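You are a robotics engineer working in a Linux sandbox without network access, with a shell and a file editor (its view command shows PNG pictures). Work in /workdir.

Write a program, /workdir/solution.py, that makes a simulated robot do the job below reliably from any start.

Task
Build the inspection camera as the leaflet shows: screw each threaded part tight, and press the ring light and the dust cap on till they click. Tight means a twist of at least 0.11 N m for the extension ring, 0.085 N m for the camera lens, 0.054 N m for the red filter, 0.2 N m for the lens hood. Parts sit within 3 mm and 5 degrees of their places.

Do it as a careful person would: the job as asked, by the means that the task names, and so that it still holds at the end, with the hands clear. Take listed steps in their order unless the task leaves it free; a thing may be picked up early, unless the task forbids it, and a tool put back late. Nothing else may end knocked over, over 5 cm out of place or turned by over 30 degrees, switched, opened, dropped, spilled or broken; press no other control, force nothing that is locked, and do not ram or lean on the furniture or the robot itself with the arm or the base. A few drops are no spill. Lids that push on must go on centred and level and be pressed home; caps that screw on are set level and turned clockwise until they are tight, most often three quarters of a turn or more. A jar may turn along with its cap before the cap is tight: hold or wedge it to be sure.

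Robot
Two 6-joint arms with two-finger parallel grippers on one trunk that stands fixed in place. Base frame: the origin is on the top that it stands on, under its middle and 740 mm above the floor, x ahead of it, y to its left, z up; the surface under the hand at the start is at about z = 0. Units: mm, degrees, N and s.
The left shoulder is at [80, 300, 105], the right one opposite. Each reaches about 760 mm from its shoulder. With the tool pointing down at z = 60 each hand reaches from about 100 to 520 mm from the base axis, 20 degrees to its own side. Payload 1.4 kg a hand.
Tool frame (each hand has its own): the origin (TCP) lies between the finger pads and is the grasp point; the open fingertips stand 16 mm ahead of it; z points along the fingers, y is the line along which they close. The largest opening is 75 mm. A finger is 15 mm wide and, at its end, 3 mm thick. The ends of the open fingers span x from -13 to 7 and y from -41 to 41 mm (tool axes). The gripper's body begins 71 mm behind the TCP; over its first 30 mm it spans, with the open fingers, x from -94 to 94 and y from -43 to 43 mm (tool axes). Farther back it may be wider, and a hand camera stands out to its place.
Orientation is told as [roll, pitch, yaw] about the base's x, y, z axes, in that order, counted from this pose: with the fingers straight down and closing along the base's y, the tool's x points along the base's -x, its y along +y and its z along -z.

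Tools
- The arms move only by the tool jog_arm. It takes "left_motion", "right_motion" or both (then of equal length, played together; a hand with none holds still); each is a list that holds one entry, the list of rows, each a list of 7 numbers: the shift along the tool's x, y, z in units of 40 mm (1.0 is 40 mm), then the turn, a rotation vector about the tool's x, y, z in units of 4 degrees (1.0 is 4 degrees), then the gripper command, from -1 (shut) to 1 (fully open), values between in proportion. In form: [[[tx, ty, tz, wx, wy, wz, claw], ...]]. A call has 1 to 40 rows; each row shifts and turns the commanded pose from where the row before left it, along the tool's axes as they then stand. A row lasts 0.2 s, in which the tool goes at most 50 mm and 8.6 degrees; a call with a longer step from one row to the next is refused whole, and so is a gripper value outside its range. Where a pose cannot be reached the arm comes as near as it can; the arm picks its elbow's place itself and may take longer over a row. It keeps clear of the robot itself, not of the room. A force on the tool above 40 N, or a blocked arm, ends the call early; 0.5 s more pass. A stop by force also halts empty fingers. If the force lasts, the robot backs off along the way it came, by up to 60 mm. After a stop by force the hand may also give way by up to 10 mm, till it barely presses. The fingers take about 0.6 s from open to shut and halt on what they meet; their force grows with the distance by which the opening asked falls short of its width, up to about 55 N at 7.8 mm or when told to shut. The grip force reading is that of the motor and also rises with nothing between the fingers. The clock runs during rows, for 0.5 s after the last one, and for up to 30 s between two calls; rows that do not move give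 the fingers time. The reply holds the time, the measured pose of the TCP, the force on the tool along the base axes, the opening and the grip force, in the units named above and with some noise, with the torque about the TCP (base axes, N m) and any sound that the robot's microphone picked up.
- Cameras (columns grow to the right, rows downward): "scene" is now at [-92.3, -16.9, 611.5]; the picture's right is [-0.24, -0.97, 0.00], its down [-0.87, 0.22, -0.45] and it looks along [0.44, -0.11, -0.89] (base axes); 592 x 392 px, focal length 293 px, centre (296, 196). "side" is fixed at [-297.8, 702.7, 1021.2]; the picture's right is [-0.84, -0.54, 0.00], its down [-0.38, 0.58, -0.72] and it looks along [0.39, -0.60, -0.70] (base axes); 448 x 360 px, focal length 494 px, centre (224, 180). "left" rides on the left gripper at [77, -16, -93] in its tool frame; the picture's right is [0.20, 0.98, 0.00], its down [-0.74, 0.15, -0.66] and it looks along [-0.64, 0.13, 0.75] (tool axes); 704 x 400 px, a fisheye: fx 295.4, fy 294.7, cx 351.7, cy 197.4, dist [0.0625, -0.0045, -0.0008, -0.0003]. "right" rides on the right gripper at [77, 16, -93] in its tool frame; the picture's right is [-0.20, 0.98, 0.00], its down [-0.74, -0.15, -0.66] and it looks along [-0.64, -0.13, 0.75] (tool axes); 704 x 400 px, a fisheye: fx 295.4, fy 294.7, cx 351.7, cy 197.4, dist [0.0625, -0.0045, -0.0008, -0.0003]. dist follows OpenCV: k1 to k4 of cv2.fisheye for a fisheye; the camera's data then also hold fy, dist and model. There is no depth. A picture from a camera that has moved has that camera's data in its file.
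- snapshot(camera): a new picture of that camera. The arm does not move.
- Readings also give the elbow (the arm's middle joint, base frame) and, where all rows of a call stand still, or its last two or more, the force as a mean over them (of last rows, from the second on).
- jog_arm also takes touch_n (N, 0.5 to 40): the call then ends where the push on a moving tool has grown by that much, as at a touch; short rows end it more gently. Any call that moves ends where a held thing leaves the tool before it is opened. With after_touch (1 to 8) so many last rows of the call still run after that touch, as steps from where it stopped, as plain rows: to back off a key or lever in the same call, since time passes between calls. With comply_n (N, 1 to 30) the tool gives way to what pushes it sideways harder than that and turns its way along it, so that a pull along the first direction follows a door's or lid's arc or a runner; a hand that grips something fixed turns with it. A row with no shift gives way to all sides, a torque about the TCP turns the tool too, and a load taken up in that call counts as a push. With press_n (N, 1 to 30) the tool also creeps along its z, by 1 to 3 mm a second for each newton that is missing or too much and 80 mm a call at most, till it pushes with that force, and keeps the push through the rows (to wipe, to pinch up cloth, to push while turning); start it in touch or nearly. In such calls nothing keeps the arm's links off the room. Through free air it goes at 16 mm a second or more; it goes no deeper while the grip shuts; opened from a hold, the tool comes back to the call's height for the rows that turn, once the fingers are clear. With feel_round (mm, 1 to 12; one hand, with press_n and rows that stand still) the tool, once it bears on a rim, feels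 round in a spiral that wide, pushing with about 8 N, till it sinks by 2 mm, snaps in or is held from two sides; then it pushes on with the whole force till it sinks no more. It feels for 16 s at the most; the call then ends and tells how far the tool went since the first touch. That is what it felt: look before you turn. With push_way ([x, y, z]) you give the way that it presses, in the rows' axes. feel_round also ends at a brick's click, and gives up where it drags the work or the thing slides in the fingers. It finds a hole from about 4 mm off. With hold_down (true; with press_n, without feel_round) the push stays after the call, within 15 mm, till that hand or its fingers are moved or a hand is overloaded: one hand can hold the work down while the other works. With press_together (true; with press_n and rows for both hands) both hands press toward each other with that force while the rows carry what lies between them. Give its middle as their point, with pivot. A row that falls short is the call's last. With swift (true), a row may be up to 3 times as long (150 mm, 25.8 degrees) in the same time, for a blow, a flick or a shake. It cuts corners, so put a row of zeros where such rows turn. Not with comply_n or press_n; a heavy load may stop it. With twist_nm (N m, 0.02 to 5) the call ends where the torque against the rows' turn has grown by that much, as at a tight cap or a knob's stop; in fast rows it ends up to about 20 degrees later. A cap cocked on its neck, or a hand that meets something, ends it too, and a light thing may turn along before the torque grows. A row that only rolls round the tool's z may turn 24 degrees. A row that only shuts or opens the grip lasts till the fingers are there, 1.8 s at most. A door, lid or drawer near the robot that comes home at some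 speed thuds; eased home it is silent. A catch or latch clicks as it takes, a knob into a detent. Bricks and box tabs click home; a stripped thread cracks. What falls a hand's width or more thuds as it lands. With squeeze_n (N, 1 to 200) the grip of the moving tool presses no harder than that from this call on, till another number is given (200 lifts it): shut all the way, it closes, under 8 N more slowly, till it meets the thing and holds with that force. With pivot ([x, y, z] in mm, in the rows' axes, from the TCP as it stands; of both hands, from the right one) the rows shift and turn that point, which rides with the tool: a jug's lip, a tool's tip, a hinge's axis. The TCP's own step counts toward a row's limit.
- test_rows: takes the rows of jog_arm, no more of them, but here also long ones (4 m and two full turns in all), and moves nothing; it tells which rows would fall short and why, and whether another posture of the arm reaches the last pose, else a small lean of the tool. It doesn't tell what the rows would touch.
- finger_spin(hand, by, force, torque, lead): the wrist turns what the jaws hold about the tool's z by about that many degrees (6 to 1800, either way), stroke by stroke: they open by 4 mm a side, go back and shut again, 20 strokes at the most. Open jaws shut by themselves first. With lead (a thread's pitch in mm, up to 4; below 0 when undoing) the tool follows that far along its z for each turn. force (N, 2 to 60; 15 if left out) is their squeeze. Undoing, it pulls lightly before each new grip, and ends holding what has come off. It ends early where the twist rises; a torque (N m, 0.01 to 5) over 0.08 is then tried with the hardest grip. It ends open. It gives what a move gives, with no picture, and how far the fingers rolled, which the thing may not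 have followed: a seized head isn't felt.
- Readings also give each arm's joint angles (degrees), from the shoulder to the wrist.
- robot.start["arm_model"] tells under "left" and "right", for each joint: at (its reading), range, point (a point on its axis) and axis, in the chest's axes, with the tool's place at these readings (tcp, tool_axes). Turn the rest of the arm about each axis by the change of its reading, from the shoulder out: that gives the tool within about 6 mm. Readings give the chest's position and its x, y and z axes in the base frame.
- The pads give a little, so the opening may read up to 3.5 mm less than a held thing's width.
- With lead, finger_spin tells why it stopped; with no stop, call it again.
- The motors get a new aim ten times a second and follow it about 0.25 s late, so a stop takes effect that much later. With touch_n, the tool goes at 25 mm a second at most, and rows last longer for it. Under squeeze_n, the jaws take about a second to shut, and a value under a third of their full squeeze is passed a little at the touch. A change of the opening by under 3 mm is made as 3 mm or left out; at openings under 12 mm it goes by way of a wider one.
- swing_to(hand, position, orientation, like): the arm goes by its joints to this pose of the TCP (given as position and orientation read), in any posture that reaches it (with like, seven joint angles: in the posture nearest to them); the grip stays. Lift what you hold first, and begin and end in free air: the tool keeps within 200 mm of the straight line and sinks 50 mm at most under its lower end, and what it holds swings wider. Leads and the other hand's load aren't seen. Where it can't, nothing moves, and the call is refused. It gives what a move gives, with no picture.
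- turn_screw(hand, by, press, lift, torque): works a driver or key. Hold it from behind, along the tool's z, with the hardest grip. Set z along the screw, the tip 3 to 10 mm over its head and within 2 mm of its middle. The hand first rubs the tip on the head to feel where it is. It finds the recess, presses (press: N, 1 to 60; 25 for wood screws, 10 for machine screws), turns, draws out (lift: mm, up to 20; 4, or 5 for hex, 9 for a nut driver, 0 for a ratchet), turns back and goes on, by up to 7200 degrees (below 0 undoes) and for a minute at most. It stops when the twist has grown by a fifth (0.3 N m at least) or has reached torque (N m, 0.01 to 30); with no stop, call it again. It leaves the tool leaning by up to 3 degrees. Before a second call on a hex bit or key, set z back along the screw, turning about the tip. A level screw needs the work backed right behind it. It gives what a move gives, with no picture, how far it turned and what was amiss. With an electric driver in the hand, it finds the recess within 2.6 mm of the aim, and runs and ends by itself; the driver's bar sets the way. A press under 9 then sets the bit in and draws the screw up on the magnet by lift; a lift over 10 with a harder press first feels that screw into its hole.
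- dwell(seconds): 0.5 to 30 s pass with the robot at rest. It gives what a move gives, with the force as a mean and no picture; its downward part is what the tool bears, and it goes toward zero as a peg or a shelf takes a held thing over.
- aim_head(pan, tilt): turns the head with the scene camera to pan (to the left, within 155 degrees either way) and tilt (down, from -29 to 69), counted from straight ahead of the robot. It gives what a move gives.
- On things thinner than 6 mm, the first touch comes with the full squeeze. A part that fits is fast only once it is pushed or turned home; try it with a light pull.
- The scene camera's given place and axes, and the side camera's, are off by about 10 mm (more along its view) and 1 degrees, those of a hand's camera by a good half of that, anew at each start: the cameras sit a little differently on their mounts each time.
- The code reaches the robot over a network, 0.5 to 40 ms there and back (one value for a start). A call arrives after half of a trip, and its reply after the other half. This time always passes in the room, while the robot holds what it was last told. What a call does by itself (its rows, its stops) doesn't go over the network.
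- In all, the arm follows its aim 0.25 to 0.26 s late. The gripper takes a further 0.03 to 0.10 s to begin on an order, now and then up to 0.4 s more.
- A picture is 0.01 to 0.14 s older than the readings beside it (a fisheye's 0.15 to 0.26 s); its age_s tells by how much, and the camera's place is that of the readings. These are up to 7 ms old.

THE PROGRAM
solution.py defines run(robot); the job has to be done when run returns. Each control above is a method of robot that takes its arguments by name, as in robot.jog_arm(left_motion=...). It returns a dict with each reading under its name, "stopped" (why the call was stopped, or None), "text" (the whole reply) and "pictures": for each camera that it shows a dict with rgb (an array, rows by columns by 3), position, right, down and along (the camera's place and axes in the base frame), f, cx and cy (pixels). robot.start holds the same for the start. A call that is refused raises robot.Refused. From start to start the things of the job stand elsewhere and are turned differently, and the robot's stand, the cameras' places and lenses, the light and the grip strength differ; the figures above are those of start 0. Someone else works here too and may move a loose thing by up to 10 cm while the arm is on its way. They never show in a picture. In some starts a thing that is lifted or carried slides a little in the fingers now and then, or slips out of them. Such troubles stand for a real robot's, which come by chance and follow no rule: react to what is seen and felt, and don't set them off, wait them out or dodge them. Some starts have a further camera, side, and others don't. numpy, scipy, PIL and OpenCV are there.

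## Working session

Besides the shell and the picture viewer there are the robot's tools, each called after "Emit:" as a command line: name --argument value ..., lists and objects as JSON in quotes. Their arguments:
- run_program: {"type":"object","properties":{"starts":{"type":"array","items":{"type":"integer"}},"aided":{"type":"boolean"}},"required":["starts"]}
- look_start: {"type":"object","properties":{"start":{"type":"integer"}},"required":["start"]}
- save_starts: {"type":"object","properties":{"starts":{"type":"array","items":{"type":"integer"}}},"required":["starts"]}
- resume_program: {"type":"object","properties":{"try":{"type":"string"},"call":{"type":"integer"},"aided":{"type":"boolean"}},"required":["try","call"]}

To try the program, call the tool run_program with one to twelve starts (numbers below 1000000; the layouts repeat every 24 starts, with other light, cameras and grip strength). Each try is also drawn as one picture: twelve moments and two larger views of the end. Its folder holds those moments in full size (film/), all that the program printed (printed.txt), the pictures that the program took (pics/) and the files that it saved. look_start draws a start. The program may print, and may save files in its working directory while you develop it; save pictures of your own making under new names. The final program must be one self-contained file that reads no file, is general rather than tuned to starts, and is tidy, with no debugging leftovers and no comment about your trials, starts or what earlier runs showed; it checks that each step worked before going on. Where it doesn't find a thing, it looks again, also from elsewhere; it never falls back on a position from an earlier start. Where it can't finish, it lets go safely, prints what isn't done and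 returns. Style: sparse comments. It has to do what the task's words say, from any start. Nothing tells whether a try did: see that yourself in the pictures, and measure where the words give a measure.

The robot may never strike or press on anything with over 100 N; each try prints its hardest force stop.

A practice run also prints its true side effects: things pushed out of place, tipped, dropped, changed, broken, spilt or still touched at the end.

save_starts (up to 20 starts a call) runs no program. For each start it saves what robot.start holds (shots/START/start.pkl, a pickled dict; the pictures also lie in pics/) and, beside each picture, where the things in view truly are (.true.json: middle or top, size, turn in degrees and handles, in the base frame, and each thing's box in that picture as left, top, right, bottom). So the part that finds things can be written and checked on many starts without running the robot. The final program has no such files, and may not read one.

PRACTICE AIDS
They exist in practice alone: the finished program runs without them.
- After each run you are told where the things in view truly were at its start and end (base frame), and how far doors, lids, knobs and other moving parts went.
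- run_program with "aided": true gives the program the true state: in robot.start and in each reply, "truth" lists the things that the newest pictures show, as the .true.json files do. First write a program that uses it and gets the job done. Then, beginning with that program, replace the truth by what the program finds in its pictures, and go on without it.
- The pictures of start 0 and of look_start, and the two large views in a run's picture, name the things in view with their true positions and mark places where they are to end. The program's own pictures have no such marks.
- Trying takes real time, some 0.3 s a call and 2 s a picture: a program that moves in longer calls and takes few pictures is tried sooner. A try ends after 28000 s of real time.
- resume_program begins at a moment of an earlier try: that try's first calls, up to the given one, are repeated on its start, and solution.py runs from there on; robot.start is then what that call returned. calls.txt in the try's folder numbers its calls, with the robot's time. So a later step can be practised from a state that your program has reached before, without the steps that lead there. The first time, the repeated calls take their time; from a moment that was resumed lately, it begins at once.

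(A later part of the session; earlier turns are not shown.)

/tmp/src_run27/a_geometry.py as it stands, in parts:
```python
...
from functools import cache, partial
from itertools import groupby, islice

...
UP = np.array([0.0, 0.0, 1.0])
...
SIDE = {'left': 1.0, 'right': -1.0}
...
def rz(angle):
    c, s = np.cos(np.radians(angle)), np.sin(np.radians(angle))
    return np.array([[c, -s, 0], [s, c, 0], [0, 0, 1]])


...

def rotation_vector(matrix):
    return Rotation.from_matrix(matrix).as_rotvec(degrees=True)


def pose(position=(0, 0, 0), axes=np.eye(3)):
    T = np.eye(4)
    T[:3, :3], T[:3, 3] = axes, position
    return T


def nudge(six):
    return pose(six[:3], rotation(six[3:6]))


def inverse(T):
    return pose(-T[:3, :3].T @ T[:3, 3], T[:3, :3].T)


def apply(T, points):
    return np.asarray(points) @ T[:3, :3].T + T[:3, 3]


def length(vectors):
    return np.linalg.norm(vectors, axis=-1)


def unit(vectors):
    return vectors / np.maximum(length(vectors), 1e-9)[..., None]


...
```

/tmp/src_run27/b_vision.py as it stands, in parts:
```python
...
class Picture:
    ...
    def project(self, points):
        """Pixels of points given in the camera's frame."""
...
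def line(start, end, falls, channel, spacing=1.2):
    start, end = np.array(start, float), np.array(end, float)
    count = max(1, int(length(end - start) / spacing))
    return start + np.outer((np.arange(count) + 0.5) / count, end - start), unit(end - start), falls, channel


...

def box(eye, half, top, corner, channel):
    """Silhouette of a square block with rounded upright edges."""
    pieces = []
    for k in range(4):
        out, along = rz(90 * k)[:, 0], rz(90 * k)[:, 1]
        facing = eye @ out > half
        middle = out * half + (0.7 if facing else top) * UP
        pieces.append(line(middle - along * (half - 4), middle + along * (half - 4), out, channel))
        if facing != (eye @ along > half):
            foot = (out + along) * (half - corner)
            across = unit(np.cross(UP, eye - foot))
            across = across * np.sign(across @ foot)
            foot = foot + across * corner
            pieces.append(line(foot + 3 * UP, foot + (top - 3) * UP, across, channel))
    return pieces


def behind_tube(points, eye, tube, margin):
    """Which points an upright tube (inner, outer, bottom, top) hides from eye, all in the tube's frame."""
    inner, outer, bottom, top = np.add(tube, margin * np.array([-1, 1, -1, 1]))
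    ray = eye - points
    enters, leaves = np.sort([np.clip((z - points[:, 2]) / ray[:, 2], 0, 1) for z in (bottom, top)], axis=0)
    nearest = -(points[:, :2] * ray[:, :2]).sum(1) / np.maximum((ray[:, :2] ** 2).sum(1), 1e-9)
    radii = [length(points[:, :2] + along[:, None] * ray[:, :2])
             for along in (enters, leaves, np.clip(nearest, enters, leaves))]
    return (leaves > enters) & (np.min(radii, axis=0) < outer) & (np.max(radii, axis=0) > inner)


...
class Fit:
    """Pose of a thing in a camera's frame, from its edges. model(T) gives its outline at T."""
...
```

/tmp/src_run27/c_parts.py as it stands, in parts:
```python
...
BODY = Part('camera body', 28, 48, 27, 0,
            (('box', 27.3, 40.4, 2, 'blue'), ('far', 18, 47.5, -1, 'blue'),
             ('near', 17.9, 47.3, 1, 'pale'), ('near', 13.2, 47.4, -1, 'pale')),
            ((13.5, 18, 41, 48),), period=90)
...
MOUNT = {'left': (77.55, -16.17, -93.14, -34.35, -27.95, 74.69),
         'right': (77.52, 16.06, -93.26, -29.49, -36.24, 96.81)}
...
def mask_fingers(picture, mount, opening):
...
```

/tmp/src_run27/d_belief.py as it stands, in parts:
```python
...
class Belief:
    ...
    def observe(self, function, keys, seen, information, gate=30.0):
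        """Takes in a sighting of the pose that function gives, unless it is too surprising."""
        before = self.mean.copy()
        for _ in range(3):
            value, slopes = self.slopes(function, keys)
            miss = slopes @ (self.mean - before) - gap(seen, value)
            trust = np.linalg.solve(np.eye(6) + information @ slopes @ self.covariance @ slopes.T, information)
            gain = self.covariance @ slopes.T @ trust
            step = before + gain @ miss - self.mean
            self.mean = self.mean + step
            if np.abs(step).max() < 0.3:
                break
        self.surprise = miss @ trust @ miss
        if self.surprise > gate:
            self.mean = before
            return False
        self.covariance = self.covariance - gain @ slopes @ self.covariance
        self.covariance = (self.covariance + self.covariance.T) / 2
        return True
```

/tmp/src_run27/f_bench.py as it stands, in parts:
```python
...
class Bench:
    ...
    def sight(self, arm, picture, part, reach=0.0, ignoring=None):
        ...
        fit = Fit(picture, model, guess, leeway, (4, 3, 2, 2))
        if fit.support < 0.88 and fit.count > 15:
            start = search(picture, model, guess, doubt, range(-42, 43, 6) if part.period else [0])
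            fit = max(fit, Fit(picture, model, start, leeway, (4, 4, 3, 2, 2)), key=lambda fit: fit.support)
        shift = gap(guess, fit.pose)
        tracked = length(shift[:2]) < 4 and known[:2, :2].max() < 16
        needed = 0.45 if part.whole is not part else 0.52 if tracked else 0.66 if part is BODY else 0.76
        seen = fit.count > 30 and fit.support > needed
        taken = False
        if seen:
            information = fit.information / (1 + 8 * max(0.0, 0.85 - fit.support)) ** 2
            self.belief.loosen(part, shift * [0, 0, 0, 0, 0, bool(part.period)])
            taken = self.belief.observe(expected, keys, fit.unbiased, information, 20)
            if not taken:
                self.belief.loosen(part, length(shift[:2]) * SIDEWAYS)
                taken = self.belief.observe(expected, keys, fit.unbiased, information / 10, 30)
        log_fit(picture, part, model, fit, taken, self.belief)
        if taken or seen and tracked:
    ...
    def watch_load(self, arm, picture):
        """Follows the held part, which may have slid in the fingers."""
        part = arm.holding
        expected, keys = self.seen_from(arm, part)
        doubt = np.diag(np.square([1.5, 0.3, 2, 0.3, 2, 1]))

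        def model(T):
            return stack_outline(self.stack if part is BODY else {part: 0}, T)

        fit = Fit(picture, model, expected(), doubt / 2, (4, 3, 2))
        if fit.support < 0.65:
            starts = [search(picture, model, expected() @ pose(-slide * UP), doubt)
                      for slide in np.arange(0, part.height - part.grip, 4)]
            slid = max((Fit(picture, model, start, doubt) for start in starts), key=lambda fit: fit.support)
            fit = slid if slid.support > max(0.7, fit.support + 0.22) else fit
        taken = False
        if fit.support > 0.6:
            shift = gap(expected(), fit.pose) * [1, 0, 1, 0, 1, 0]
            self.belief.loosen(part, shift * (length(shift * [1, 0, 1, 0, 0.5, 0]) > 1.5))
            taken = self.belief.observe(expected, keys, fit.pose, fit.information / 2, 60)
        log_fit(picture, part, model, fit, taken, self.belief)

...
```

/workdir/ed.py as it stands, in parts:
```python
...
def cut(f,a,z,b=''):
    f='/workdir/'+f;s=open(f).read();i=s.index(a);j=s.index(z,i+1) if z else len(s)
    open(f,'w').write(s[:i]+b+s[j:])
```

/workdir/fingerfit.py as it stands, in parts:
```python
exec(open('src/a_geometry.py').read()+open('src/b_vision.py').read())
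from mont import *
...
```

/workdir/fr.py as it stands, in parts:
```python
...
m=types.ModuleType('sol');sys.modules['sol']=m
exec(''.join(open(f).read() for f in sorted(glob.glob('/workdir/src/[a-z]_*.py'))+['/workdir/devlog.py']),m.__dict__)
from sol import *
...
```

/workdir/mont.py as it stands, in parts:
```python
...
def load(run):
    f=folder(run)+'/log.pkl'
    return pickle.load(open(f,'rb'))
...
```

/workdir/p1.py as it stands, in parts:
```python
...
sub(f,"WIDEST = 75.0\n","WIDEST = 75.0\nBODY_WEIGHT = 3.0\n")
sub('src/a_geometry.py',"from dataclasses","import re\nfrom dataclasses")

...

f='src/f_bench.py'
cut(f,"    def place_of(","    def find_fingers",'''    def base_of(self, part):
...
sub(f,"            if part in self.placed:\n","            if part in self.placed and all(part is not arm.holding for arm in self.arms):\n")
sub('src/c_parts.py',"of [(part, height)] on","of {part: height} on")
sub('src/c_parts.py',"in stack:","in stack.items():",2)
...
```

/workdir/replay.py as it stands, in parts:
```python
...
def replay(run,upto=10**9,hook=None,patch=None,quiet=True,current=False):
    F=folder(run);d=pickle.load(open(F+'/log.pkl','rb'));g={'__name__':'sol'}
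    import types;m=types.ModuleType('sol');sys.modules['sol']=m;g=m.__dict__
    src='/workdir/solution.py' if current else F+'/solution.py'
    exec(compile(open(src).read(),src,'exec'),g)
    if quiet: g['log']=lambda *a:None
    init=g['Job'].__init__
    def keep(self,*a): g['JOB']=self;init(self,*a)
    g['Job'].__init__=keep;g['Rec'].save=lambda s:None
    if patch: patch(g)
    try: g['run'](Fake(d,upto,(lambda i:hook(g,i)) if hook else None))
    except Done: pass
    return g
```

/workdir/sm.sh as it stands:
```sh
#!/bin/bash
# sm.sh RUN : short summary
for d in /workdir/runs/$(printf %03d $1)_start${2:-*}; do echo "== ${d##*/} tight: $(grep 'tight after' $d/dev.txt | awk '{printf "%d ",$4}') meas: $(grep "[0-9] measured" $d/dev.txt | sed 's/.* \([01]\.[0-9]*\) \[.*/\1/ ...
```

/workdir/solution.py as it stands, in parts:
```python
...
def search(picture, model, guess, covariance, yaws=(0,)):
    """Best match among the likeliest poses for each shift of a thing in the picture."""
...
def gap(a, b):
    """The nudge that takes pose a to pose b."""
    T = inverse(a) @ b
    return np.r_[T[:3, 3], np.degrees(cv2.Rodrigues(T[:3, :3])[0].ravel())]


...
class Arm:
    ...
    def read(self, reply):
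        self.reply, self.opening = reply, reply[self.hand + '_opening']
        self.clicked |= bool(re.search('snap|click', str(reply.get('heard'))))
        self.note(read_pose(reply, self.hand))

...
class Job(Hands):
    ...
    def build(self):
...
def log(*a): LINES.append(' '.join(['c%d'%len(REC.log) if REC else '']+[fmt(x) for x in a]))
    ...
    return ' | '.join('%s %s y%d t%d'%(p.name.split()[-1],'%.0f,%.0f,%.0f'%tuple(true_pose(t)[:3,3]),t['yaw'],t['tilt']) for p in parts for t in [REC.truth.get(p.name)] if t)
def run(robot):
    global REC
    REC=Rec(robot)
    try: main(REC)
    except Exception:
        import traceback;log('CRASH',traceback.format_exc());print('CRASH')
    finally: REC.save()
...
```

Emit:
run_program --starts '[49,50,51,53,56,57,58,59,60,61,62,63]' --aided true

```text
start 49: the program ran to its end; ended at 1079 s after 568 calls; force stops 0; side effects: none; picture: runs/028_start49/film.png
truly, at the start (base frame, mm): camera body middle [252.0, 6.0, 24.0], turned -109.0 degrees; diffuser ring middle [368.0, -150.0, 6.0], turned 34.0 degrees; extension ring middle [173.0, 75.0, 8.0], turned -133.0 degrees; camera lens middle [377.0, -34.0, 19.0], turned 10.0 degrees; red filter middle [260.0, 250.0, 6.0], turned -70.0 degrees; ring light middle [256.0, 96.0, 29.0], turned -53.0 degrees; lens hood middle [256.0, -167.0, 11.0], turned -143.0 degrees; dust cap middle [388.0, 105.0, 10.0], turned -41.0 degrees; leaflet middle [564.0, -11.0, 133.0], turned -88.0 degrees
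truly, at the end (base frame, mm): camera body middle [241.0, -13.0, 24.0], turned -98.0 degrees; diffuser ring middle [236.0, -13.0, 100.0], turned -5.0 degrees; extension ring middle [236.0, -13.0, 52.0], turned -158.0 degrees; camera lens middle [236.0, -13.0, 75.0], turned -93.0 degrees; red filter middle [236.0, -13.0, 97.0], turned -176.0 degrees; ring light middle [236.0, -13.0, 71.0], turned -96.0 degrees; lens hood middle [236.0, -13.0, 104.0], turned -159.0 degrees; dust cap middle [236.0, -13.0, 120.0], turned -144.0 degrees
The camera is built.

start 50: the program ran to its end; ended at 929 s after 499 calls; force stops 0; side effects: none; picture: runs/028_start50/film.png
truly, at the start (base frame, mm): camera body middle [389.0, -68.0, 24.0], turned -180.0 degrees; diffuser ring middle [209.0, -95.0, 6.0], turned 96.0 degrees; extension ring middle [249.0, -170.0, 8.0], turned -155.0 degrees; camera lens middle [167.0, 43.0, 19.0], turned 43.0 degrees; red filter middle [319.0, -12.0, 6.0], turned -99.0 degrees; ring light middle [126.0, -141.0, 29.0], turned -82.0 degrees; lens hood middle [298.0, -253.0, 11.0], turned -105.0 degrees; dust cap middle [321.0, 98.0, 10.0], turned 137.0 degrees; leaflet middle [571.0, -121.0, 133.0], turned -86.0 degrees
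truly, at the end (base frame, mm): camera body middle [305.0, -90.0, 24.0], turned 46.0 degrees; diffuser ring middle [308.0, -94.0, 100.0], turned 35.0 degrees; extension ring middle [308.0, -94.0, 52.0], turned 99.0 degrees; camera lens middle [308.0, -94.0, 75.0], turned -102.0 degrees; red filter middle [308.0, -94.0, 97.0], turned -179.0 degrees; ring light middle [308.0, -94.0, 71.0], turned -137.0 degrees; lens hood middle [308.0, -94.0, 104.0], turned -127.0 degrees; dust cap middle [308.0, -94.0, 120.0], turned 49.0 degrees
The camera is built.

start 51: the program ran to its end; ended at 1308 s after 772 calls; force stops 0; side effects: none; picture: runs/028_start51/film.png
truly, at the start (base frame, mm): camera body middle [147.0, -59.0, 24.0], turned -84.0 degrees; diffuser ring middle [337.0, -222.0, 6.0], turned -43.0 degrees; extension ring middle [353.0, 204.0, 8.0], turned -16.0 degrees; camera lens middle [223.0, 209.0, 19.0], turned 4.0 degrees; red filter middle [159.0, 214.0, 6.0], turned -178.0 degrees; ring light middle [333.0, -85.0, 29.0], turned -64.0 degrees; lens hood middle [223.0, 94.0, 11.0], turned -133.0 degrees; dust cap middle [225.0, 1.0, 10.0], turned 90.0 degrees; leaflet middle [526.0, 46.0, 133.0], turned -90.0 degrees
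truly, at the end (base frame, mm): camera body middle [153.0, 14.0, 24.0], turned 129.0 degrees; diffuser ring middle [157.0, 18.0, 100.0], turned -73.0 degrees; extension ring middle [156.0, 17.0, 52.0], turned 80.0 degrees; camera lens middle [156.0, 17.0, 75.0], turned -139.0 degrees; red filter middle [156.0, 17.0, 97.0], turned 159.0 degrees; ring light middle [156.0, 17.0, 71.0], turned -132.0 degrees; lens hood middle [156.0, 17.0, 104.0], turned -119.0 degrees; dust cap middle [157.0, 17.0, 120.0], turned 45.0 degrees
The camera is built.

start 53: the program ran to its end; ended at 1105 s after 596 calls; force stops 0; side effects: none; picture: runs/028_start53/film.png
truly, at the start (base frame, mm): camera body middle [120.0, -11.0, 24.0], turned -96.0 degrees; diffuser ring middle [154.0, -184.0, 6.0], turned -24.0 degrees; extension ring middle [301.0, 85.0, 8.0], turned 147.0 degrees; camera lens middle [142.0, -99.0, 19.0], turned 24.0 degrees; red filter middle [309.0, 184.0, 6.0], turned -28.0 degrees; ring light middle [245.0, -6.0, 29.0], turned 8.0 degrees; lens hood middle [127.0, 109.0, 11.0], turned 65.0 degrees; dust cap middle [184.0, 292.0, 10.0], turned -78.0 degrees; leaflet middle [497.0, -80.0, 133.0], turned -98.0 degrees
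truly, at the end (base frame, mm): camera body middle [208.0, 9.0, 24.0], turned -149.0 degrees; diffuser ring middle [205.0, 13.0, 100.0], turned 94.0 degrees; extension ring middle [206.0, 13.0, 52.0], turned -14.0 degrees; camera lens middle [206.0, 13.0, 75.0], turned -62.0 degrees; red filter middle [206.0, 13.0, 97.0], turned -134.0 degrees; ring light middle [206.0, 13.0, 71.0], turned -28.0 degrees; lens hood middle [206.0, 13.0, 104.0], turned 71.0 degrees; dust cap middle [206.0, 13.0, 120.0], turned -27.0 degrees; leaflet middle [497.0, -80.0, 133.0], turned -98.0 degrees
The camera is built.

start 56: the program ran to its end; ended at 1040 s after 557 calls; force stops 0; side effects: none; picture: runs/028_start56/film.png
truly, at the start (base frame, mm): camera body middle [333.0, -73.0, 24.0], turned 66.0 degrees; diffuser ring middle [281.0, -292.0, 6.0], turned -15.0 degrees; extension ring middle [235.0, -48.0, 8.0], turned -2.0 degrees; camera lens middle [307.0, -168.0, 19.0], turned -68.0 degrees; red filter middle [301.0, 177.0, 6.0], turned 109.0 degrees; ring light middle [172.0, -354.0, 29.0], turned 109.0 degrees; lens hood middle [235.0, -203.0, 11.0], turned -95.0 degrees; dust cap middle [225.0, -119.0, 10.0], turned -157.0 degrees; leaflet middle [553.0, -233.0, 133.0], turned -80.0 degrees
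truly, at the end (base frame, mm): camera body middle [184.0, 9.0, 24.0], turned -10.0 degrees; diffuser ring middle [182.0, 4.0, 100.0], turned 12.0 degrees; extension ring middle [183.0, 4.0, 52.0], turned 101.0 degrees; camera lens middle [183.0, 4.0, 75.0], turned -99.0 degrees; red filter middle [183.0, 4.0, 97.0], turned 15.0 degrees; ring light middle [183.0, 4.0, 71.0], turned -154.0 degrees; lens hood middle [183.0, 4.0, 104.0], turned -85.0 degrees; dust cap middle [183.0, 4.0, 120.0], turned 151.0 degrees; leaflet middle [553.0, -233.0, 133.0], turned -80.0 degrees
The camera is built.

start 57: the program ran to its end; ended at 1093 s after 607 calls; force stops 0; side effects: none; picture: runs/028_start57/film.png
truly, at the start (base frame, mm): camera body middle [293.0, -320.0, 24.0], turned -16.0 degrees; diffuser ring middle [401.0, -29.0, 6.0], turned 101.0 degrees; extension ring middle [230.0, -215.0, 8.0], turned 57.0 degrees; camera lens middle [357.0, -142.0, 19.0], turned -110.0 degrees; red filter middle [256.0, -122.0, 6.0], turned 106.0 degrees; ring light middle [87.0, -90.0, 29.0], turned 136.0 degrees; lens hood middle [233.0, -47.0, 11.0], turned 106.0 degrees; dust cap middle [214.0, 65.0, 10.0], turned -76.0 degrees; leaflet middle [573.0, -101.0, 133.0], turned -88.0 degrees
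truly, at the end (base frame, mm): camera body middle [294.0, -328.0, 24.0], turned -124.0 degrees; diffuser ring middle [290.0, -326.0, 100.0], turned -24.0 degrees; extension ring middle [290.0, -325.0, 52.0], turned -173.0 degrees; camera lens middle [290.0, -325.0, 75.0], turned 125.0 degrees; red filter middle [290.0, -325.0, 97.0], turned 22.0 degrees; ring light middle [290.0, -325.0, 71.0], turned 168.0 degrees; lens hood middle [290.0, -325.0, 104.0], turned 13.0 degrees; dust cap middle [290.0, -325.0, 120.0], turned 138.0 degrees
The camera is built.

start 58: the program ran to its end; ended at 1100 s after 611 calls; force stops 0; side effects: none; picture: runs/028_start58/film.png
truly, at the start (base frame, mm): camera body middle [197.0, -54.0, 24.0], turned 41.0 degrees; diffuser ring middle [138.0, -243.0, 6.0], turned -1.0 degrees; extension ring middle [104.0, -28.0, 8.0], turned -78.0 degrees; camera lens middle [408.0, -2.0, 19.0], turned 18.0 degrees; red filter middle [240.0, 44.0, 6.0], turned -41.0 degrees; ring light middle [430.0, -123.0, 29.0], turned -140.0 degrees; lens hood middle [160.0, 87.0, 11.0], turned -158.0 degrees; dust cap middle [240.0, 183.0, 10.0], turned -107.0 degrees; leaflet middle [552.0, 168.0, 133.0], turned -89.0 degrees
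truly, at the end (base frame, mm): camera body middle [202.0, -40.0, 24.0], turned -51.0 degrees; extension ring middle [199.0, -43.0, 52.0], turned -49.0 degrees; camera lens middle [199.0, -43.0, 75.0], turned -12.0 degrees; red filter middle [199.0, -43.0, 97.0], turned -91.0 degrees; ring light middle [199.0, -43.0, 71.0], turned -145.0 degrees; lens hood middle [199.0, -43.0, 104.0], turned 166.0 degrees; dust cap middle [199.0, -43.0, 120.0], turned 146.0 degrees; leaflet middle [552.0, 168.0, 133.0], turned -89.0 degrees
The camera is built.

start 59: the program ran to its end; ended at 1139 s after 619 calls; force stops 0; side effects: none; picture: runs/028_start59/film.png
truly, at the start (base frame, mm): camera body middle [227.0, -155.0, 24.0], turned 9.0 degrees; diffuser ring middle [151.0, -432.0, 6.0], turned 141.0 degrees; extension ring middle [344.0, 173.0, 8.0], turned 132.0 degrees; camera lens middle [154.0, 129.0, 19.0], turned 13.0 degrees; red filter middle [232.0, 13.0, 6.0], turned 108.0 degrees; ring light middle [358.0, -352.0, 29.0], turned -99.0 degrees; lens hood middle [268.0, -247.0, 11.0], turned 3.0 degrees; dust cap middle [350.0, -266.0, 10.0], turned 9.0 degrees; leaflet middle [580.0, -44.0, 133.0], turned -88.0 degrees
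truly, at the end (base frame, mm): camera body middle [230.0, -157.0, 24.0], turned -114.0 degrees; extension ring middle [226.0, -156.0, 52.0], turned -21.0 degrees; camera lens middle [226.0, -156.0, 75.0], turned -119.0 degrees; red filter middle [226.0, -156.0, 97.0], turned 19.0 degrees; ring light middle [226.0, -156.0, 71.0], turned -109.0 degrees; lens hood middle [226.0, -156.0, 104.0], turned 132.0 degrees; dust cap middle [226.0, -156.0, 120.0], turned -29.0 degrees
The camera is built.

start 60: the program ran to its end; ended at 1082 s after 582 calls; force stops 0; side effects: none; picture: runs/028_start60/film.png
truly, at the start (base frame, mm): camera body middle [255.0, 134.0, 24.0], turned -47.0 degrees; diffuser ring middle [300.0, -299.0, 6.0], turned -57.0 degrees; extension ring middle [229.0, 39.0, 8.0], turned -79.0 degrees; camera lens middle [315.0, 263.0, 19.0], turned -61.0 degrees; red filter middle [8.0, 149.0, 6.0], turned 48.0 degrees; ring light middle [92.0, -111.0, 29.0], turned -140.0 degrees; lens hood middle [351.0, -117.0, 11.0], turned 142.0 degrees; dust cap middle [194.0, -86.0, 10.0], turned -65.0 degrees; leaflet middle [564.0, -96.0, 133.0], turned -96.0 degrees
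truly, at the end (base frame, mm): camera body middle [211.0, -31.0, 24.0], turned 174.0 degrees; diffuser ring middle [211.0, -27.0, 100.0], turned -84.0 degrees; extension ring middle [212.0, -27.0, 52.0], turned 141.0 degrees; camera lens middle [212.0, -27.0, 75.0], turned 140.0 degrees; red filter middle [212.0, -27.0, 97.0], turned -168.0 degrees; ring light middle [212.0, -26.0, 71.0], turned -48.0 degrees; lens hood middle [212.0, -26.0, 104.0], turned 119.0 degrees; dust cap middle [212.0, -26.0, 120.0], turned -136.0 degrees
The camera is built.

start 61: the program ran to its end; ended at 1070 s after 580 calls; force stops 0; side effects: none; picture: runs/028_start61/film.png
truly, at the start (base frame, mm): camera body middle [312.0, -97.0, 24.0], turned 94.0 degrees; diffuser ring middle [240.0, -293.0, 6.0], turned 172.0 degrees; extension ring middle [303.0, 69.0, 8.0], turned 18.0 degrees; camera lens middle [169.0, -43.0, 19.0], turned 122.0 degrees; red filter middle [343.0, 165.0, 6.0], turned 20.0 degrees; ring light middle [306.0, -185.0, 29.0], turned 129.0 degrees; lens hood middle [113.0, -161.0, 11.0], turned -88.0 degrees; dust cap middle [219.0, 104.0, 10.0], turned 6.0 degrees; leaflet middle [533.0, -14.0, 133.0], turned -94.0 degrees
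truly, at the end (base frame, mm): camera body middle [305.0, -94.0, 24.0], turned -2.0 degrees; diffuser ring middle [305.0, -98.0, 100.0], turned 141.0 degrees; extension ring middle [305.0, -98.0, 52.0], turned -88.0 degrees; camera lens middle [305.0, -98.0, 75.0], turned 19.0 degrees; red filter middle [305.0, -98.0, 97.0], turned -53.0 degrees; ring light middle [305.0, -98.0, 71.0], turned 99.0 degrees; lens hood middle [305.0, -98.0, 104.0], turned 19.0 degrees; dust cap middle [305.0, -98.0, 120.0], turned -94.0 degrees
The camera is built.

start 62: the program ran to its end; ended at 1129 s after 610 calls; force stops 0; side effects: none; picture: runs/028_start62/film.png
truly, at the start (base frame, mm): camera body middle [206.0, -177.0, 24.0], turned 173.0 degrees; diffuser ring middle [246.0, -297.0, 6.0], turned -103.0 degrees; extension ring middle [281.0, -24.0, 8.0], turned 68.0 degrees; camera lens middle [256.0, -89.0, 19.0], turned -145.0 degrees; red filter middle [126.0, 143.0, 6.0], turned -66.0 degrees; ring light middle [115.0, -150.0, 29.0], turned -151.0 degrees; lens hood middle [353.0, -95.0, 11.0], turned -169.0 degrees; dust cap middle [219.0, 53.0, 10.0], turned -161.0 degrees; leaflet middle [546.0, -91.0, 133.0], turned -81.0 degrees
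truly, at the end (base frame, mm): camera body middle [210.0, -153.0, 24.0], turned -18.0 degrees; diffuser ring middle [208.0, -157.0, 100.0], turned -136.0 degrees; extension ring middle [208.0, -157.0, 52.0], turned -109.0 degrees; camera lens middle [208.0, -157.0, 75.0], turned 80.0 degrees; red filter middle [208.0, -157.0, 97.0], turned 22.0 degrees; ring light middle [208.0, -157.0, 71.0], turned -180.0 degrees; lens hood middle [208.0, -157.0, 104.0], turned 170.0 degrees; dust cap middle [208.0, -157.0, 120.0], turned 106.0 degrees
The camera is built.

start 63: the program ran to its end; ended at 1025 s after 549 calls; force stops 0; side effects: none; picture: runs/028_start63/film.png
truly, at the start (base frame, mm): camera body middle [278.0, 6.0, 24.0], turned 174.0 degrees; diffuser ring middle [268.0, -90.0, 6.0], turned 20.0 degrees; extension ring middle [383.0, 103.0, 8.0], turned 139.0 degrees; camera lens middle [312.0, 89.0, 19.0], turned 163.0 degrees; red filter middle [238.0, 112.0, 6.0], turned 123.0 degrees; ring light middle [411.0, -43.0, 29.0], turned -139.0 degrees; lens hood middle [115.0, 62.0, 11.0], turned -96.0 degrees; dust cap middle [190.0, 217.0, 10.0], turned -61.0 degrees; leaflet middle [576.0, 58.0, 133.0], turned -88.0 degrees
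truly, at the end (base frame, mm): camera body middle [216.0, 5.0, 24.0], turned 115.0 degrees; diffuser ring middle [220.0, 7.0, 100.0], turned 72.0 degrees; extension ring middle [220.0, 7.0, 52.0], turned 5.0 degrees; camera lens middle [220.0, 7.0, 75.0], turned 48.0 degrees; red filter middle [220.0, 7.0, 97.0], turned 91.0 degrees; ring light middle [220.0, 7.0, 71.0], turned -155.0 degrees; lens hood middle [220.0, 7.0, 104.0], turned 2.0 degrees; dust cap middle [220.0, 7.0, 120.0], turned -162.0 degrees
The camera is built.
```

```bash
cd /workdir && export OMP_NUM_THREADS=1; ./sm.sh 28; df -h /workdir | tail -1
```

```text
== 028_start49 tight: 1037 1084 1061 1079  meas: 0.83 0.92 1.00 0.95 0.96 1.00 1.00  unsettled 0 short 0 carried cambo 
== 028_start50 tight: 1037 1036 1061 1079  meas: 0.90 0.80 0.99 0.96 0.95 1.00 1.00  unsettled 0 short 0 carried 
c35 TROUBLE the camera body is not where it was ring 249,-170,0 y-155 t0 | body 320,-106,0 y179 t0
== 028_start51 tight: 1061 1037 1061 1079  meas: 0.90 0.95 0.97 0.98 1.00 1.00 1.00  unsettled 1 short 3 carried cambo redfi dusca 
c42   ! jog_arm stopped in row 6 (right hand): the held thing left the tool
c43 TROUBLE the camera body is not where it was ring 353,204,0 y-16 t0 | body 148,-50,0 y-79 t0
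c350 TROUBLE the red filter is not where it was filter 131,257,0 y-173 t0 | body 147,18,0 y-160 t0
c555   ! jog_arm stopped in row 6 (right hand): the held thing left the tool
c556 TROUBLE the diffuser ring is not where it was ring 342,-220,0 y-44 t0 | body 152,17,0 y158 t0
== 028_start53 tight: 1048 1037 1061 1078  meas: 0.86 0.94 1.00 0.99 0.98 1.00 1.00  unsettled 0 short 13 carried cambo dusca 
c26 TROUBLE the ring light is not where it was ring 301,85,0 y147 t0 | body 116,-11,0 y-96 t0
== 028_start56 tight: 1037 1036 1061 1079  meas: 0.80 0.86 0.99 1.00 1.00 0.99 1.00  unsettled 1 short 0 carried cambo 
c391 TROUBLE the diffuser ring is not where it was ring 215,-271,0 y-13 t0 | body 185,5,0 y5 t0
== 028_start57 tight: 1037 1037 1062 1080  meas: 0.63 0.86 0.94 0.99 0.98 0.98 0.95 1.00  unsettled 2 short 0 carried 
c44   ! jog_arm stopped in row 8 (right hand): the held thing left the tool
c45 TROUBLE the extension ring is not where it was ring 230,-364,0 y76 t0 | body 292,-324,0 y-16 t0
== 028_start58 tight: 1037 1036 1061 1079  meas: 0.86 0.99 1.00 0.99 1.00 1.00 1.00  unsettled 0 short 10 carried 
c419   ! jog_arm stopped in row 13 (right hand): the held thing left the tool
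c420 TROUBLE the diffuser ring is not where it was ring 186,-216,0 y70 t0 | body 193,-42,0 y-41 t0
== 028_start59 tight: 1037 1037 1062 1080  meas: 0.85 0.94 0.99 0.98 0.96 1.00 1.00  unsettled 4 short 0 carried extri 
== 028_start60 tight: 1037 1037 1061 1079  meas: 0.85 1.00 1.00 0.99 0.99 0.99 1.00  unsettled 0 short 0 carried cambo 
c32 TROUBLE the dust cap is not where it was ring 229,39,0 y-79 t0 | body 252,131,0 y-47 t0
== 028_start61 tight: 1037 1061 1037 1079  meas: 0.92 0.95 0.99 1.00 0.92 1.00 1.00  unsettled 1 short 0 carried redfi 
c48 GONE light 232,-227,0 y132 t0
c429 TROUBLE the lens hood has slid in the fingers hood 272,-149,125 y44 t1 | body 307,-96,0 y14 t0
== 028_start62 tight: 1085 1061 1061 1080  meas: 0.87 0.98 1.00 0.97 0.98 1.00 1.00  unsettled 11 short 0 carried 
== 028_start63 tight: 1036 1060 1060 1078  meas: 0.83 1.00 1.00 0.99 1.00 1.00 1.00  unsettled 0 short 0 carried cambo 
/dev/vda        252G  9.7G   72G  12% /
```

```bash
cd /workdir && export OMP_NUM_THREADS=1; cat > final.py <<'E'
import ast,glob,re,builtins
s=''.join(open(f).read() for f in sorted(glob.glob('/workdir/src/[a-z]_*.py')))
drop=set()
for n in ast.walk(ast.parse(s)):
    if isinstance(n,ast.Expr) and isinstance(n.value,ast.Call) and getattr(n.value.func,'id','') in('log','log_fit','st'): drop|=set(range(n.lineno,n.end_lineno+1))
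s=''.join(l.rstrip()+'\n' for i,l in enumerate(s.splitlines(),1) if i not in drop and not l.rstrip().endswith('# DEV'))
s=re.sub(r'\n+(# -{20})',r'\n\n\n\1',s)
s=s.replace('taken = self.belief.observe(expected, keys, fit.pose, fit.information / 2, 60)','self.belief.observe(expected, keys, fit.pose, fit.information / 2, 60)')
s+='\n\ndef run(robot):\n    Job(robot).build()\n'
t=ast.parse(s);open('/workdir/solution.py','w').write(s)
names=[n for n in ast.walk(t)]
used={n.id for n in names if isinstance(n,ast.Name) and isinstance(n.ctx,ast.Load)}|{n.attr for n in names if isinstance(n,ast.Attribute) and isinstance(n.ctx,ast.Load)}
made={n.id for n in names if isinstance(n,ast.Name) and isinstance(n.ctx,ast.Store)}|{n.name for n in names if isinstance(n,(ast.FunctionDef,ast.ClassDef,ast.ExceptHandler))}|{(a.asname or a.name) for n in names if isinstance(n,(ast.Import,ast.ImportFrom)) for a in n.names}|{n.arg for n in names if isinstance(n,ast.arg)}
attrs={n.attr for n in names if isinstance(n,ast.Attribute) and isinstance(n.ctx,ast.Store)}
print('lines',s.count('\n'),'longest',max(map(len,s.splitlines())),'over 120:',sum(len(l)>120 for l in s.splitlines()))
print('unused',sorted(str(x) for x in (made|attrs)-used))
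print('undefined',{n.id for n in names if isinstance(n,ast.Name) and isinstance(n.ctx,ast.Load)}-made-set(dir(builtins)))
for f in names:
    if isinstance(f,ast.FunctionDef):
        sub=list(ast.walk(f));l={n.id for n in sub if isinstance(n,ast.Name) and isinstance(n.ctx,ast.Load)}
        u=({n.id for n in sub if isinstance(n,ast.Name) and isinstance(n.ctx,ast.Store)}|{a.arg for a in f.args.args})-l-{'_','self'}
        if u: print(' ',f.name,'never reads',u)
E
python3 - <<'E'
from ed import *
sub('src/d_belief.py','''        self.surprise = miss @ trust @ miss
        if self.surprise > gate:''','''        self.surprise = miss @ trust @ miss  # DEV
        if miss @ trust @ miss > gate:''')
sub('src/f_bench.py','''        taken = False
        if fit.support > 0.6:''','''        taken = False  # DEV
        if fit.support > 0.6:''')
E
python3 final.py; python3 - <<'E'
from mont import *
import glob,re
for F in sorted(glob.glob('/workdir/runs/0*')):
    try: L=open(F+'/dev.txt').read()
    except: continue
    if not 18<int(F[14:17]) or int(F[14:17]) in (22,23,24): continue
    for m in re.finditer(r'c(\d+) +! jog_arm stopped in row (\d+) \((\w+) hand\): the held',L):
        picks=re.findall(r'c(\d+) picked (\w+ \w+)',L[:m.start()]);d=pickle.load(open(F+'/log.pkl','rb'));c=int(m[1]);r=d['log'][c-1]['r']
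        print(F[14:],len(picks),picks[-1][1],'calls since',c-int(picks[-1][0]),'row',m[2],'tcp',r[m[3]+'_position'],re.search(r'was (.*?) \|',L[m.end():])[1])
E
```

```text
lines 1758 longest 137 over 120: 18
unused ['_', '__post_init__', 'rotation_vector', 'run']
undefined set()
  press never reads {'part'}
  model never reads {'T'}
020_start15 2 extension ring calls since 3 row 7 tcp [302.6, 99.3, 93.9] ring 427,113,0 y138 t0
021_start20 1 camera body calls since 1 row 6 tcp [302.2, -54.9, 76.5] ring 376,-100,0 y173 t0
025_start19 3 camera lens calls since 1 row 5 tcp [187.8, 192.5, 59.5] lens 190,188,0 y-60 t0
025_start27 6 diffuser ring calls since 3 row 9 tcp [247.6, -91.6, 108.8] ring 279,-120,0 y-21 t0
025_start32 1 camera body calls since 3 row 11 tcp [223.8, -7.7, 100.1] ring 240,-56,0 y-5 t0
026_start40 6 diffuser ring calls since 1 row 6 tcp [289.0, -260.5, 43.1] ring 294,-252,0 y86 t0
028_start51 1 camera body calls since 1 row 6 tcp [138.3, -55.6, 75.5] ring 353,204,0 y-16 t0
028_start51 8 diffuser ring calls since 1 row 6 tcp [339.7, -220.0, 48.9] ring 342,-220,0 y-44 t0
028_start57 1 extension ring calls since 3 row 8 tcp [250.2, -288.9, 94.0] ring 230,-364,0 y76 t0
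028_start58 5 diffuser ring calls since 4 row 13 tcp [189.1, -181.8, 73.8] ring 186,-216,0 y70 t0
```

```bash
cd /workdir && export OMP_NUM_THREADS=1; cp solution.py /tmp/final_v1.py; cp -r src /tmp/src_run28; python3 - <<'E'
from ed import *
cut('src/a_geometry.py','def rotation_vector','def pose(')
sub('src/a_geometry.py','from itertools import groupby, islice','from itertools import combinations, groupby, islice, product')
cut('src/b_vision.py','def box(','def behind_tube','''def box(eye, half, top, corner, channel):
    """Silhouette of a square block with rounded edges."""
    half, pieces = np.array([half, half, top / 2]), []
    for a, b in combinations([*np.eye(3), *-np.eye(3)], 2):
        if a @ b == 0 and sum((eye - half * UP) @ face > half @ abs(face) for face in (a, b)) == 1:
            along = np.cross(a, b)
            radius = corner if along[2] else corner / 2
            middle = half * UP + (a + b) * (half - radius)
            across = unit(np.cross(along, eye - middle))
            across = across * np.sign(across @ (a + b))
            middle = middle + across * radius
            pieces.append(line(middle - along * (half - 4), middle + along * (half - 4), across, channel))
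    return pieces


''')
sub('src/c_parts.py',"('box', 27.3, 40.4, 2, 'blue')","('box', 27.9, 41, 4, 'blue')")
E
cat > /tmp/bx.py <<'E'
from fr import *
old=types.ModuleType('old');sys.modules['old']=old;exec(open('/tmp/final_v1.py').read(),old.__dict__)
R=[];ims=[]
for F in sorted(glob.glob('/workdir/runs/028_*')):
    d=pickle.load(open(F+'/log.pkl','rb'));L=open(F+'/dev.txt').read();op={}
    for i,e in enumerate(d['log'][:int(re.search(r'c(\d+) picked ext',L)[1])]):
        for h in SIDE: op[h]=e['r'].get(h+'_opening',op.get(h))
        for f in e.get('fits',[]):
            if f['name']=='camera body' and f['taken'] and f['count']>150:
                h=e['args']['camera'];p=e['r']['pictures'][h];P=Picture({**p,'rgb':cv2.imdecode(p['png'],1)});mask_fingers(P,nudge(MOUNT[h]),op[h])
                C=np.diag(np.square([1.5,1.5,1.5,1,1,2]))
                a=Fit(P,partial(stack_outline,{BODY:0}),f['pose'],C,(4,3,2,2));b=old.Fit(P,partial(old.stack_outline,{old.BODY:0}),f['pose'],C,(4,3,2,2))
                R.append([a.support,b.support,*gap(b.pose,a.pose)])
                if length(a.pose[:3,3])<185 and a.support>.85:
                    for k in range(4):
                        T=a.pose@pose(axes=rz(90*k))
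                        if unit(inverse(T)[:3,3]-[0,28,20])[1]>.4:
                            g=np.stack(np.meshgrid(np.arange(-30,30,.25),37.,np.arange(40,0,-.25),indexing='ij'),-1)[:,0].transpose(1,0,2)
                            im=cv2.remap(P.rgb[...,::-1].astype(np.uint8),P.project(apply(T,g)).astype(np.float32),None,cv2.INTER_CUBIC)
                            im[::40]=255;im[:,::40]=255;ims.append(im)
R=np.array(R);print(len(R),R.mean(0),R.std(0),R.min(0)[:2],len(ims))
ims=(ims+[ims[0]*0]*20)[:20];cv2.imwrite('/workdir/v/a.png',np.vstack([np.hstack(ims[k:k+5]) for k in range(0,20,5)]))
E
python3 /tmp/bx.py
```

```text
63 [ 0.96  0.96  0.24  0.04 -0.59  0.04 -0.06  0.02] [0.05 0.05 0.29 0.39 0.29 0.13 0.11 0.12] [0.77 0.78] 3
```

View /workdir/v/a.png

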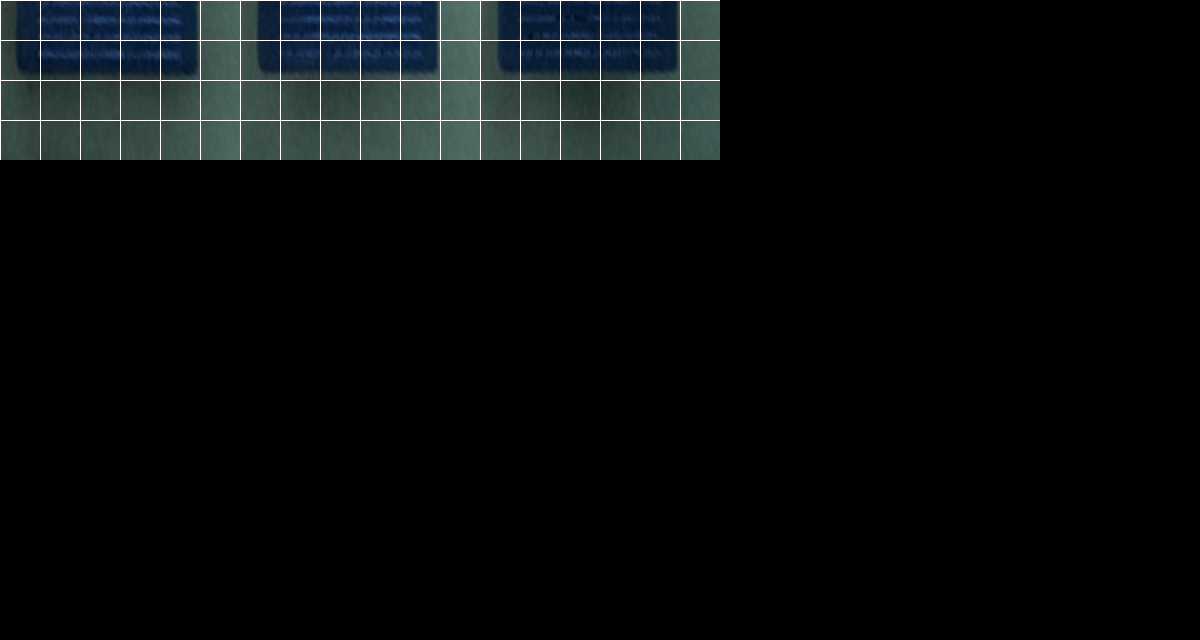

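```bash
cd /workdir; ls; wc -l src/*.py; diff -r src /tmp/src_run28; cmp solution.py /tmp/final_v1.py
```

```text
an1.py
ba.py
base0.py
batch.py
cal.py
cl.py
common.py
dev1.py
dev2.py
dev3.py
devlog.py
devseed.py
dump.py
dv.sh
e1.py
e10.py
e11.py
e12.py
e13.py
e2.py
e3.py
e4.py
e5.py
e5lib.py
e6.py
e7.py
e8.py
e9.py
ed.py
es.py
ex.py
exs
final.py
fingerfit.py
fingerfit2.py
fits.pkl
fm.py
fr.py
fr2.py
fv.py
geofit.py
hood.py
ins.py
jl.py
kin.py
kin0.py
kinfit.py
kinfit2.py
lay.py
mk.sh
mktrace.py
mont.py
mounts.pkl
o1
o2
p1.py
pics
pnp.pkl
replay.py
runs
sets
shadow.py
shots
showfit.py
sm.sh
solution.py
src
start0
swap.py
t1.py
t2.py
t_col.py
t_ekf.py
t_ex.py
t_spot.py
tr.py
traces
tstat.py
v
  132 src/a_geometry.py
  194 src/b_vision.py
  142 src/c_parts.py
   80 src/d_belief.py
   84 src/d_spotting.py
  197 src/e_arm.py
  248 src/f_bench.py
  113 src/g_paths.py
  270 src/h_hands.py
  314 src/j_job.py
 1774 total
diff -r src/a_geometry.py /tmp/src_run28/a_geometry.py
6c6
< from itertools import combinations, groupby, islice, product
---
> from itertools import groupby, islice
39a40,43
> 
> 
> def rotation_vector(matrix):
>     return Rotation.from_matrix(matrix).as_rotvec(degrees=True)
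diff -r src/b_vision.py /tmp/src_run28/b_vision.py
96,106c96,108
<     """Silhouette of a square block with rounded edges."""
<     half, pieces = np.array([half, half, top / 2]), []
<     for a, b in combinations([*np.eye(3), *-np.eye(3)], 2):
<         if a @ b == 0 and sum((eye - half * UP) @ face > half @ abs(face) for face in (a, b)) == 1:
<             along = np.cross(a, b)
<             radius = corner if along[2] else corner / 2
<             middle = half * UP + (a + b) * (half - radius)
<             across = unit(np.cross(along, eye - middle))
<             across = across * np.sign(across @ (a + b))
<             middle = middle + across * radius
<             pieces.append(line(middle - along * (half - 4), middle + along * (half - 4), across, channel))
---
>     """Silhouette of a square block with rounded upright edges."""
>     pieces = []
>     for k in range(4):
>         out, along = rz(90 * k)[:, 0], rz(90 * k)[:, 1]
>         facing = eye @ out > half
>         middle = out * half + (0.7 if facing else top) * UP
>         pieces.append(line(middle - along * (half - 4), middle + along * (half - 4), out, channel))
>         if facing != (eye @ along > half):
>             foot = (out + along) * (half - corner)
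>             across = unit(np.cross(UP, eye - foot))
>             across = across * np.sign(across @ foot)
>             foot = foot + across * corner
>             pieces.append(line(foot + 3 * UP, foot + (top - 3) * UP, across, channel))
diff -r src/c_parts.py /tmp/src_run28/c_parts.py
66c66
<             (('box', 27.9, 41, 4, 'blue'), ('far', 18, 47.5, -1, 'blue'),
---
>             (('box', 27.3, 40.4, 2, 'blue'), ('far', 18, 47.5, -1, 'blue'),
```

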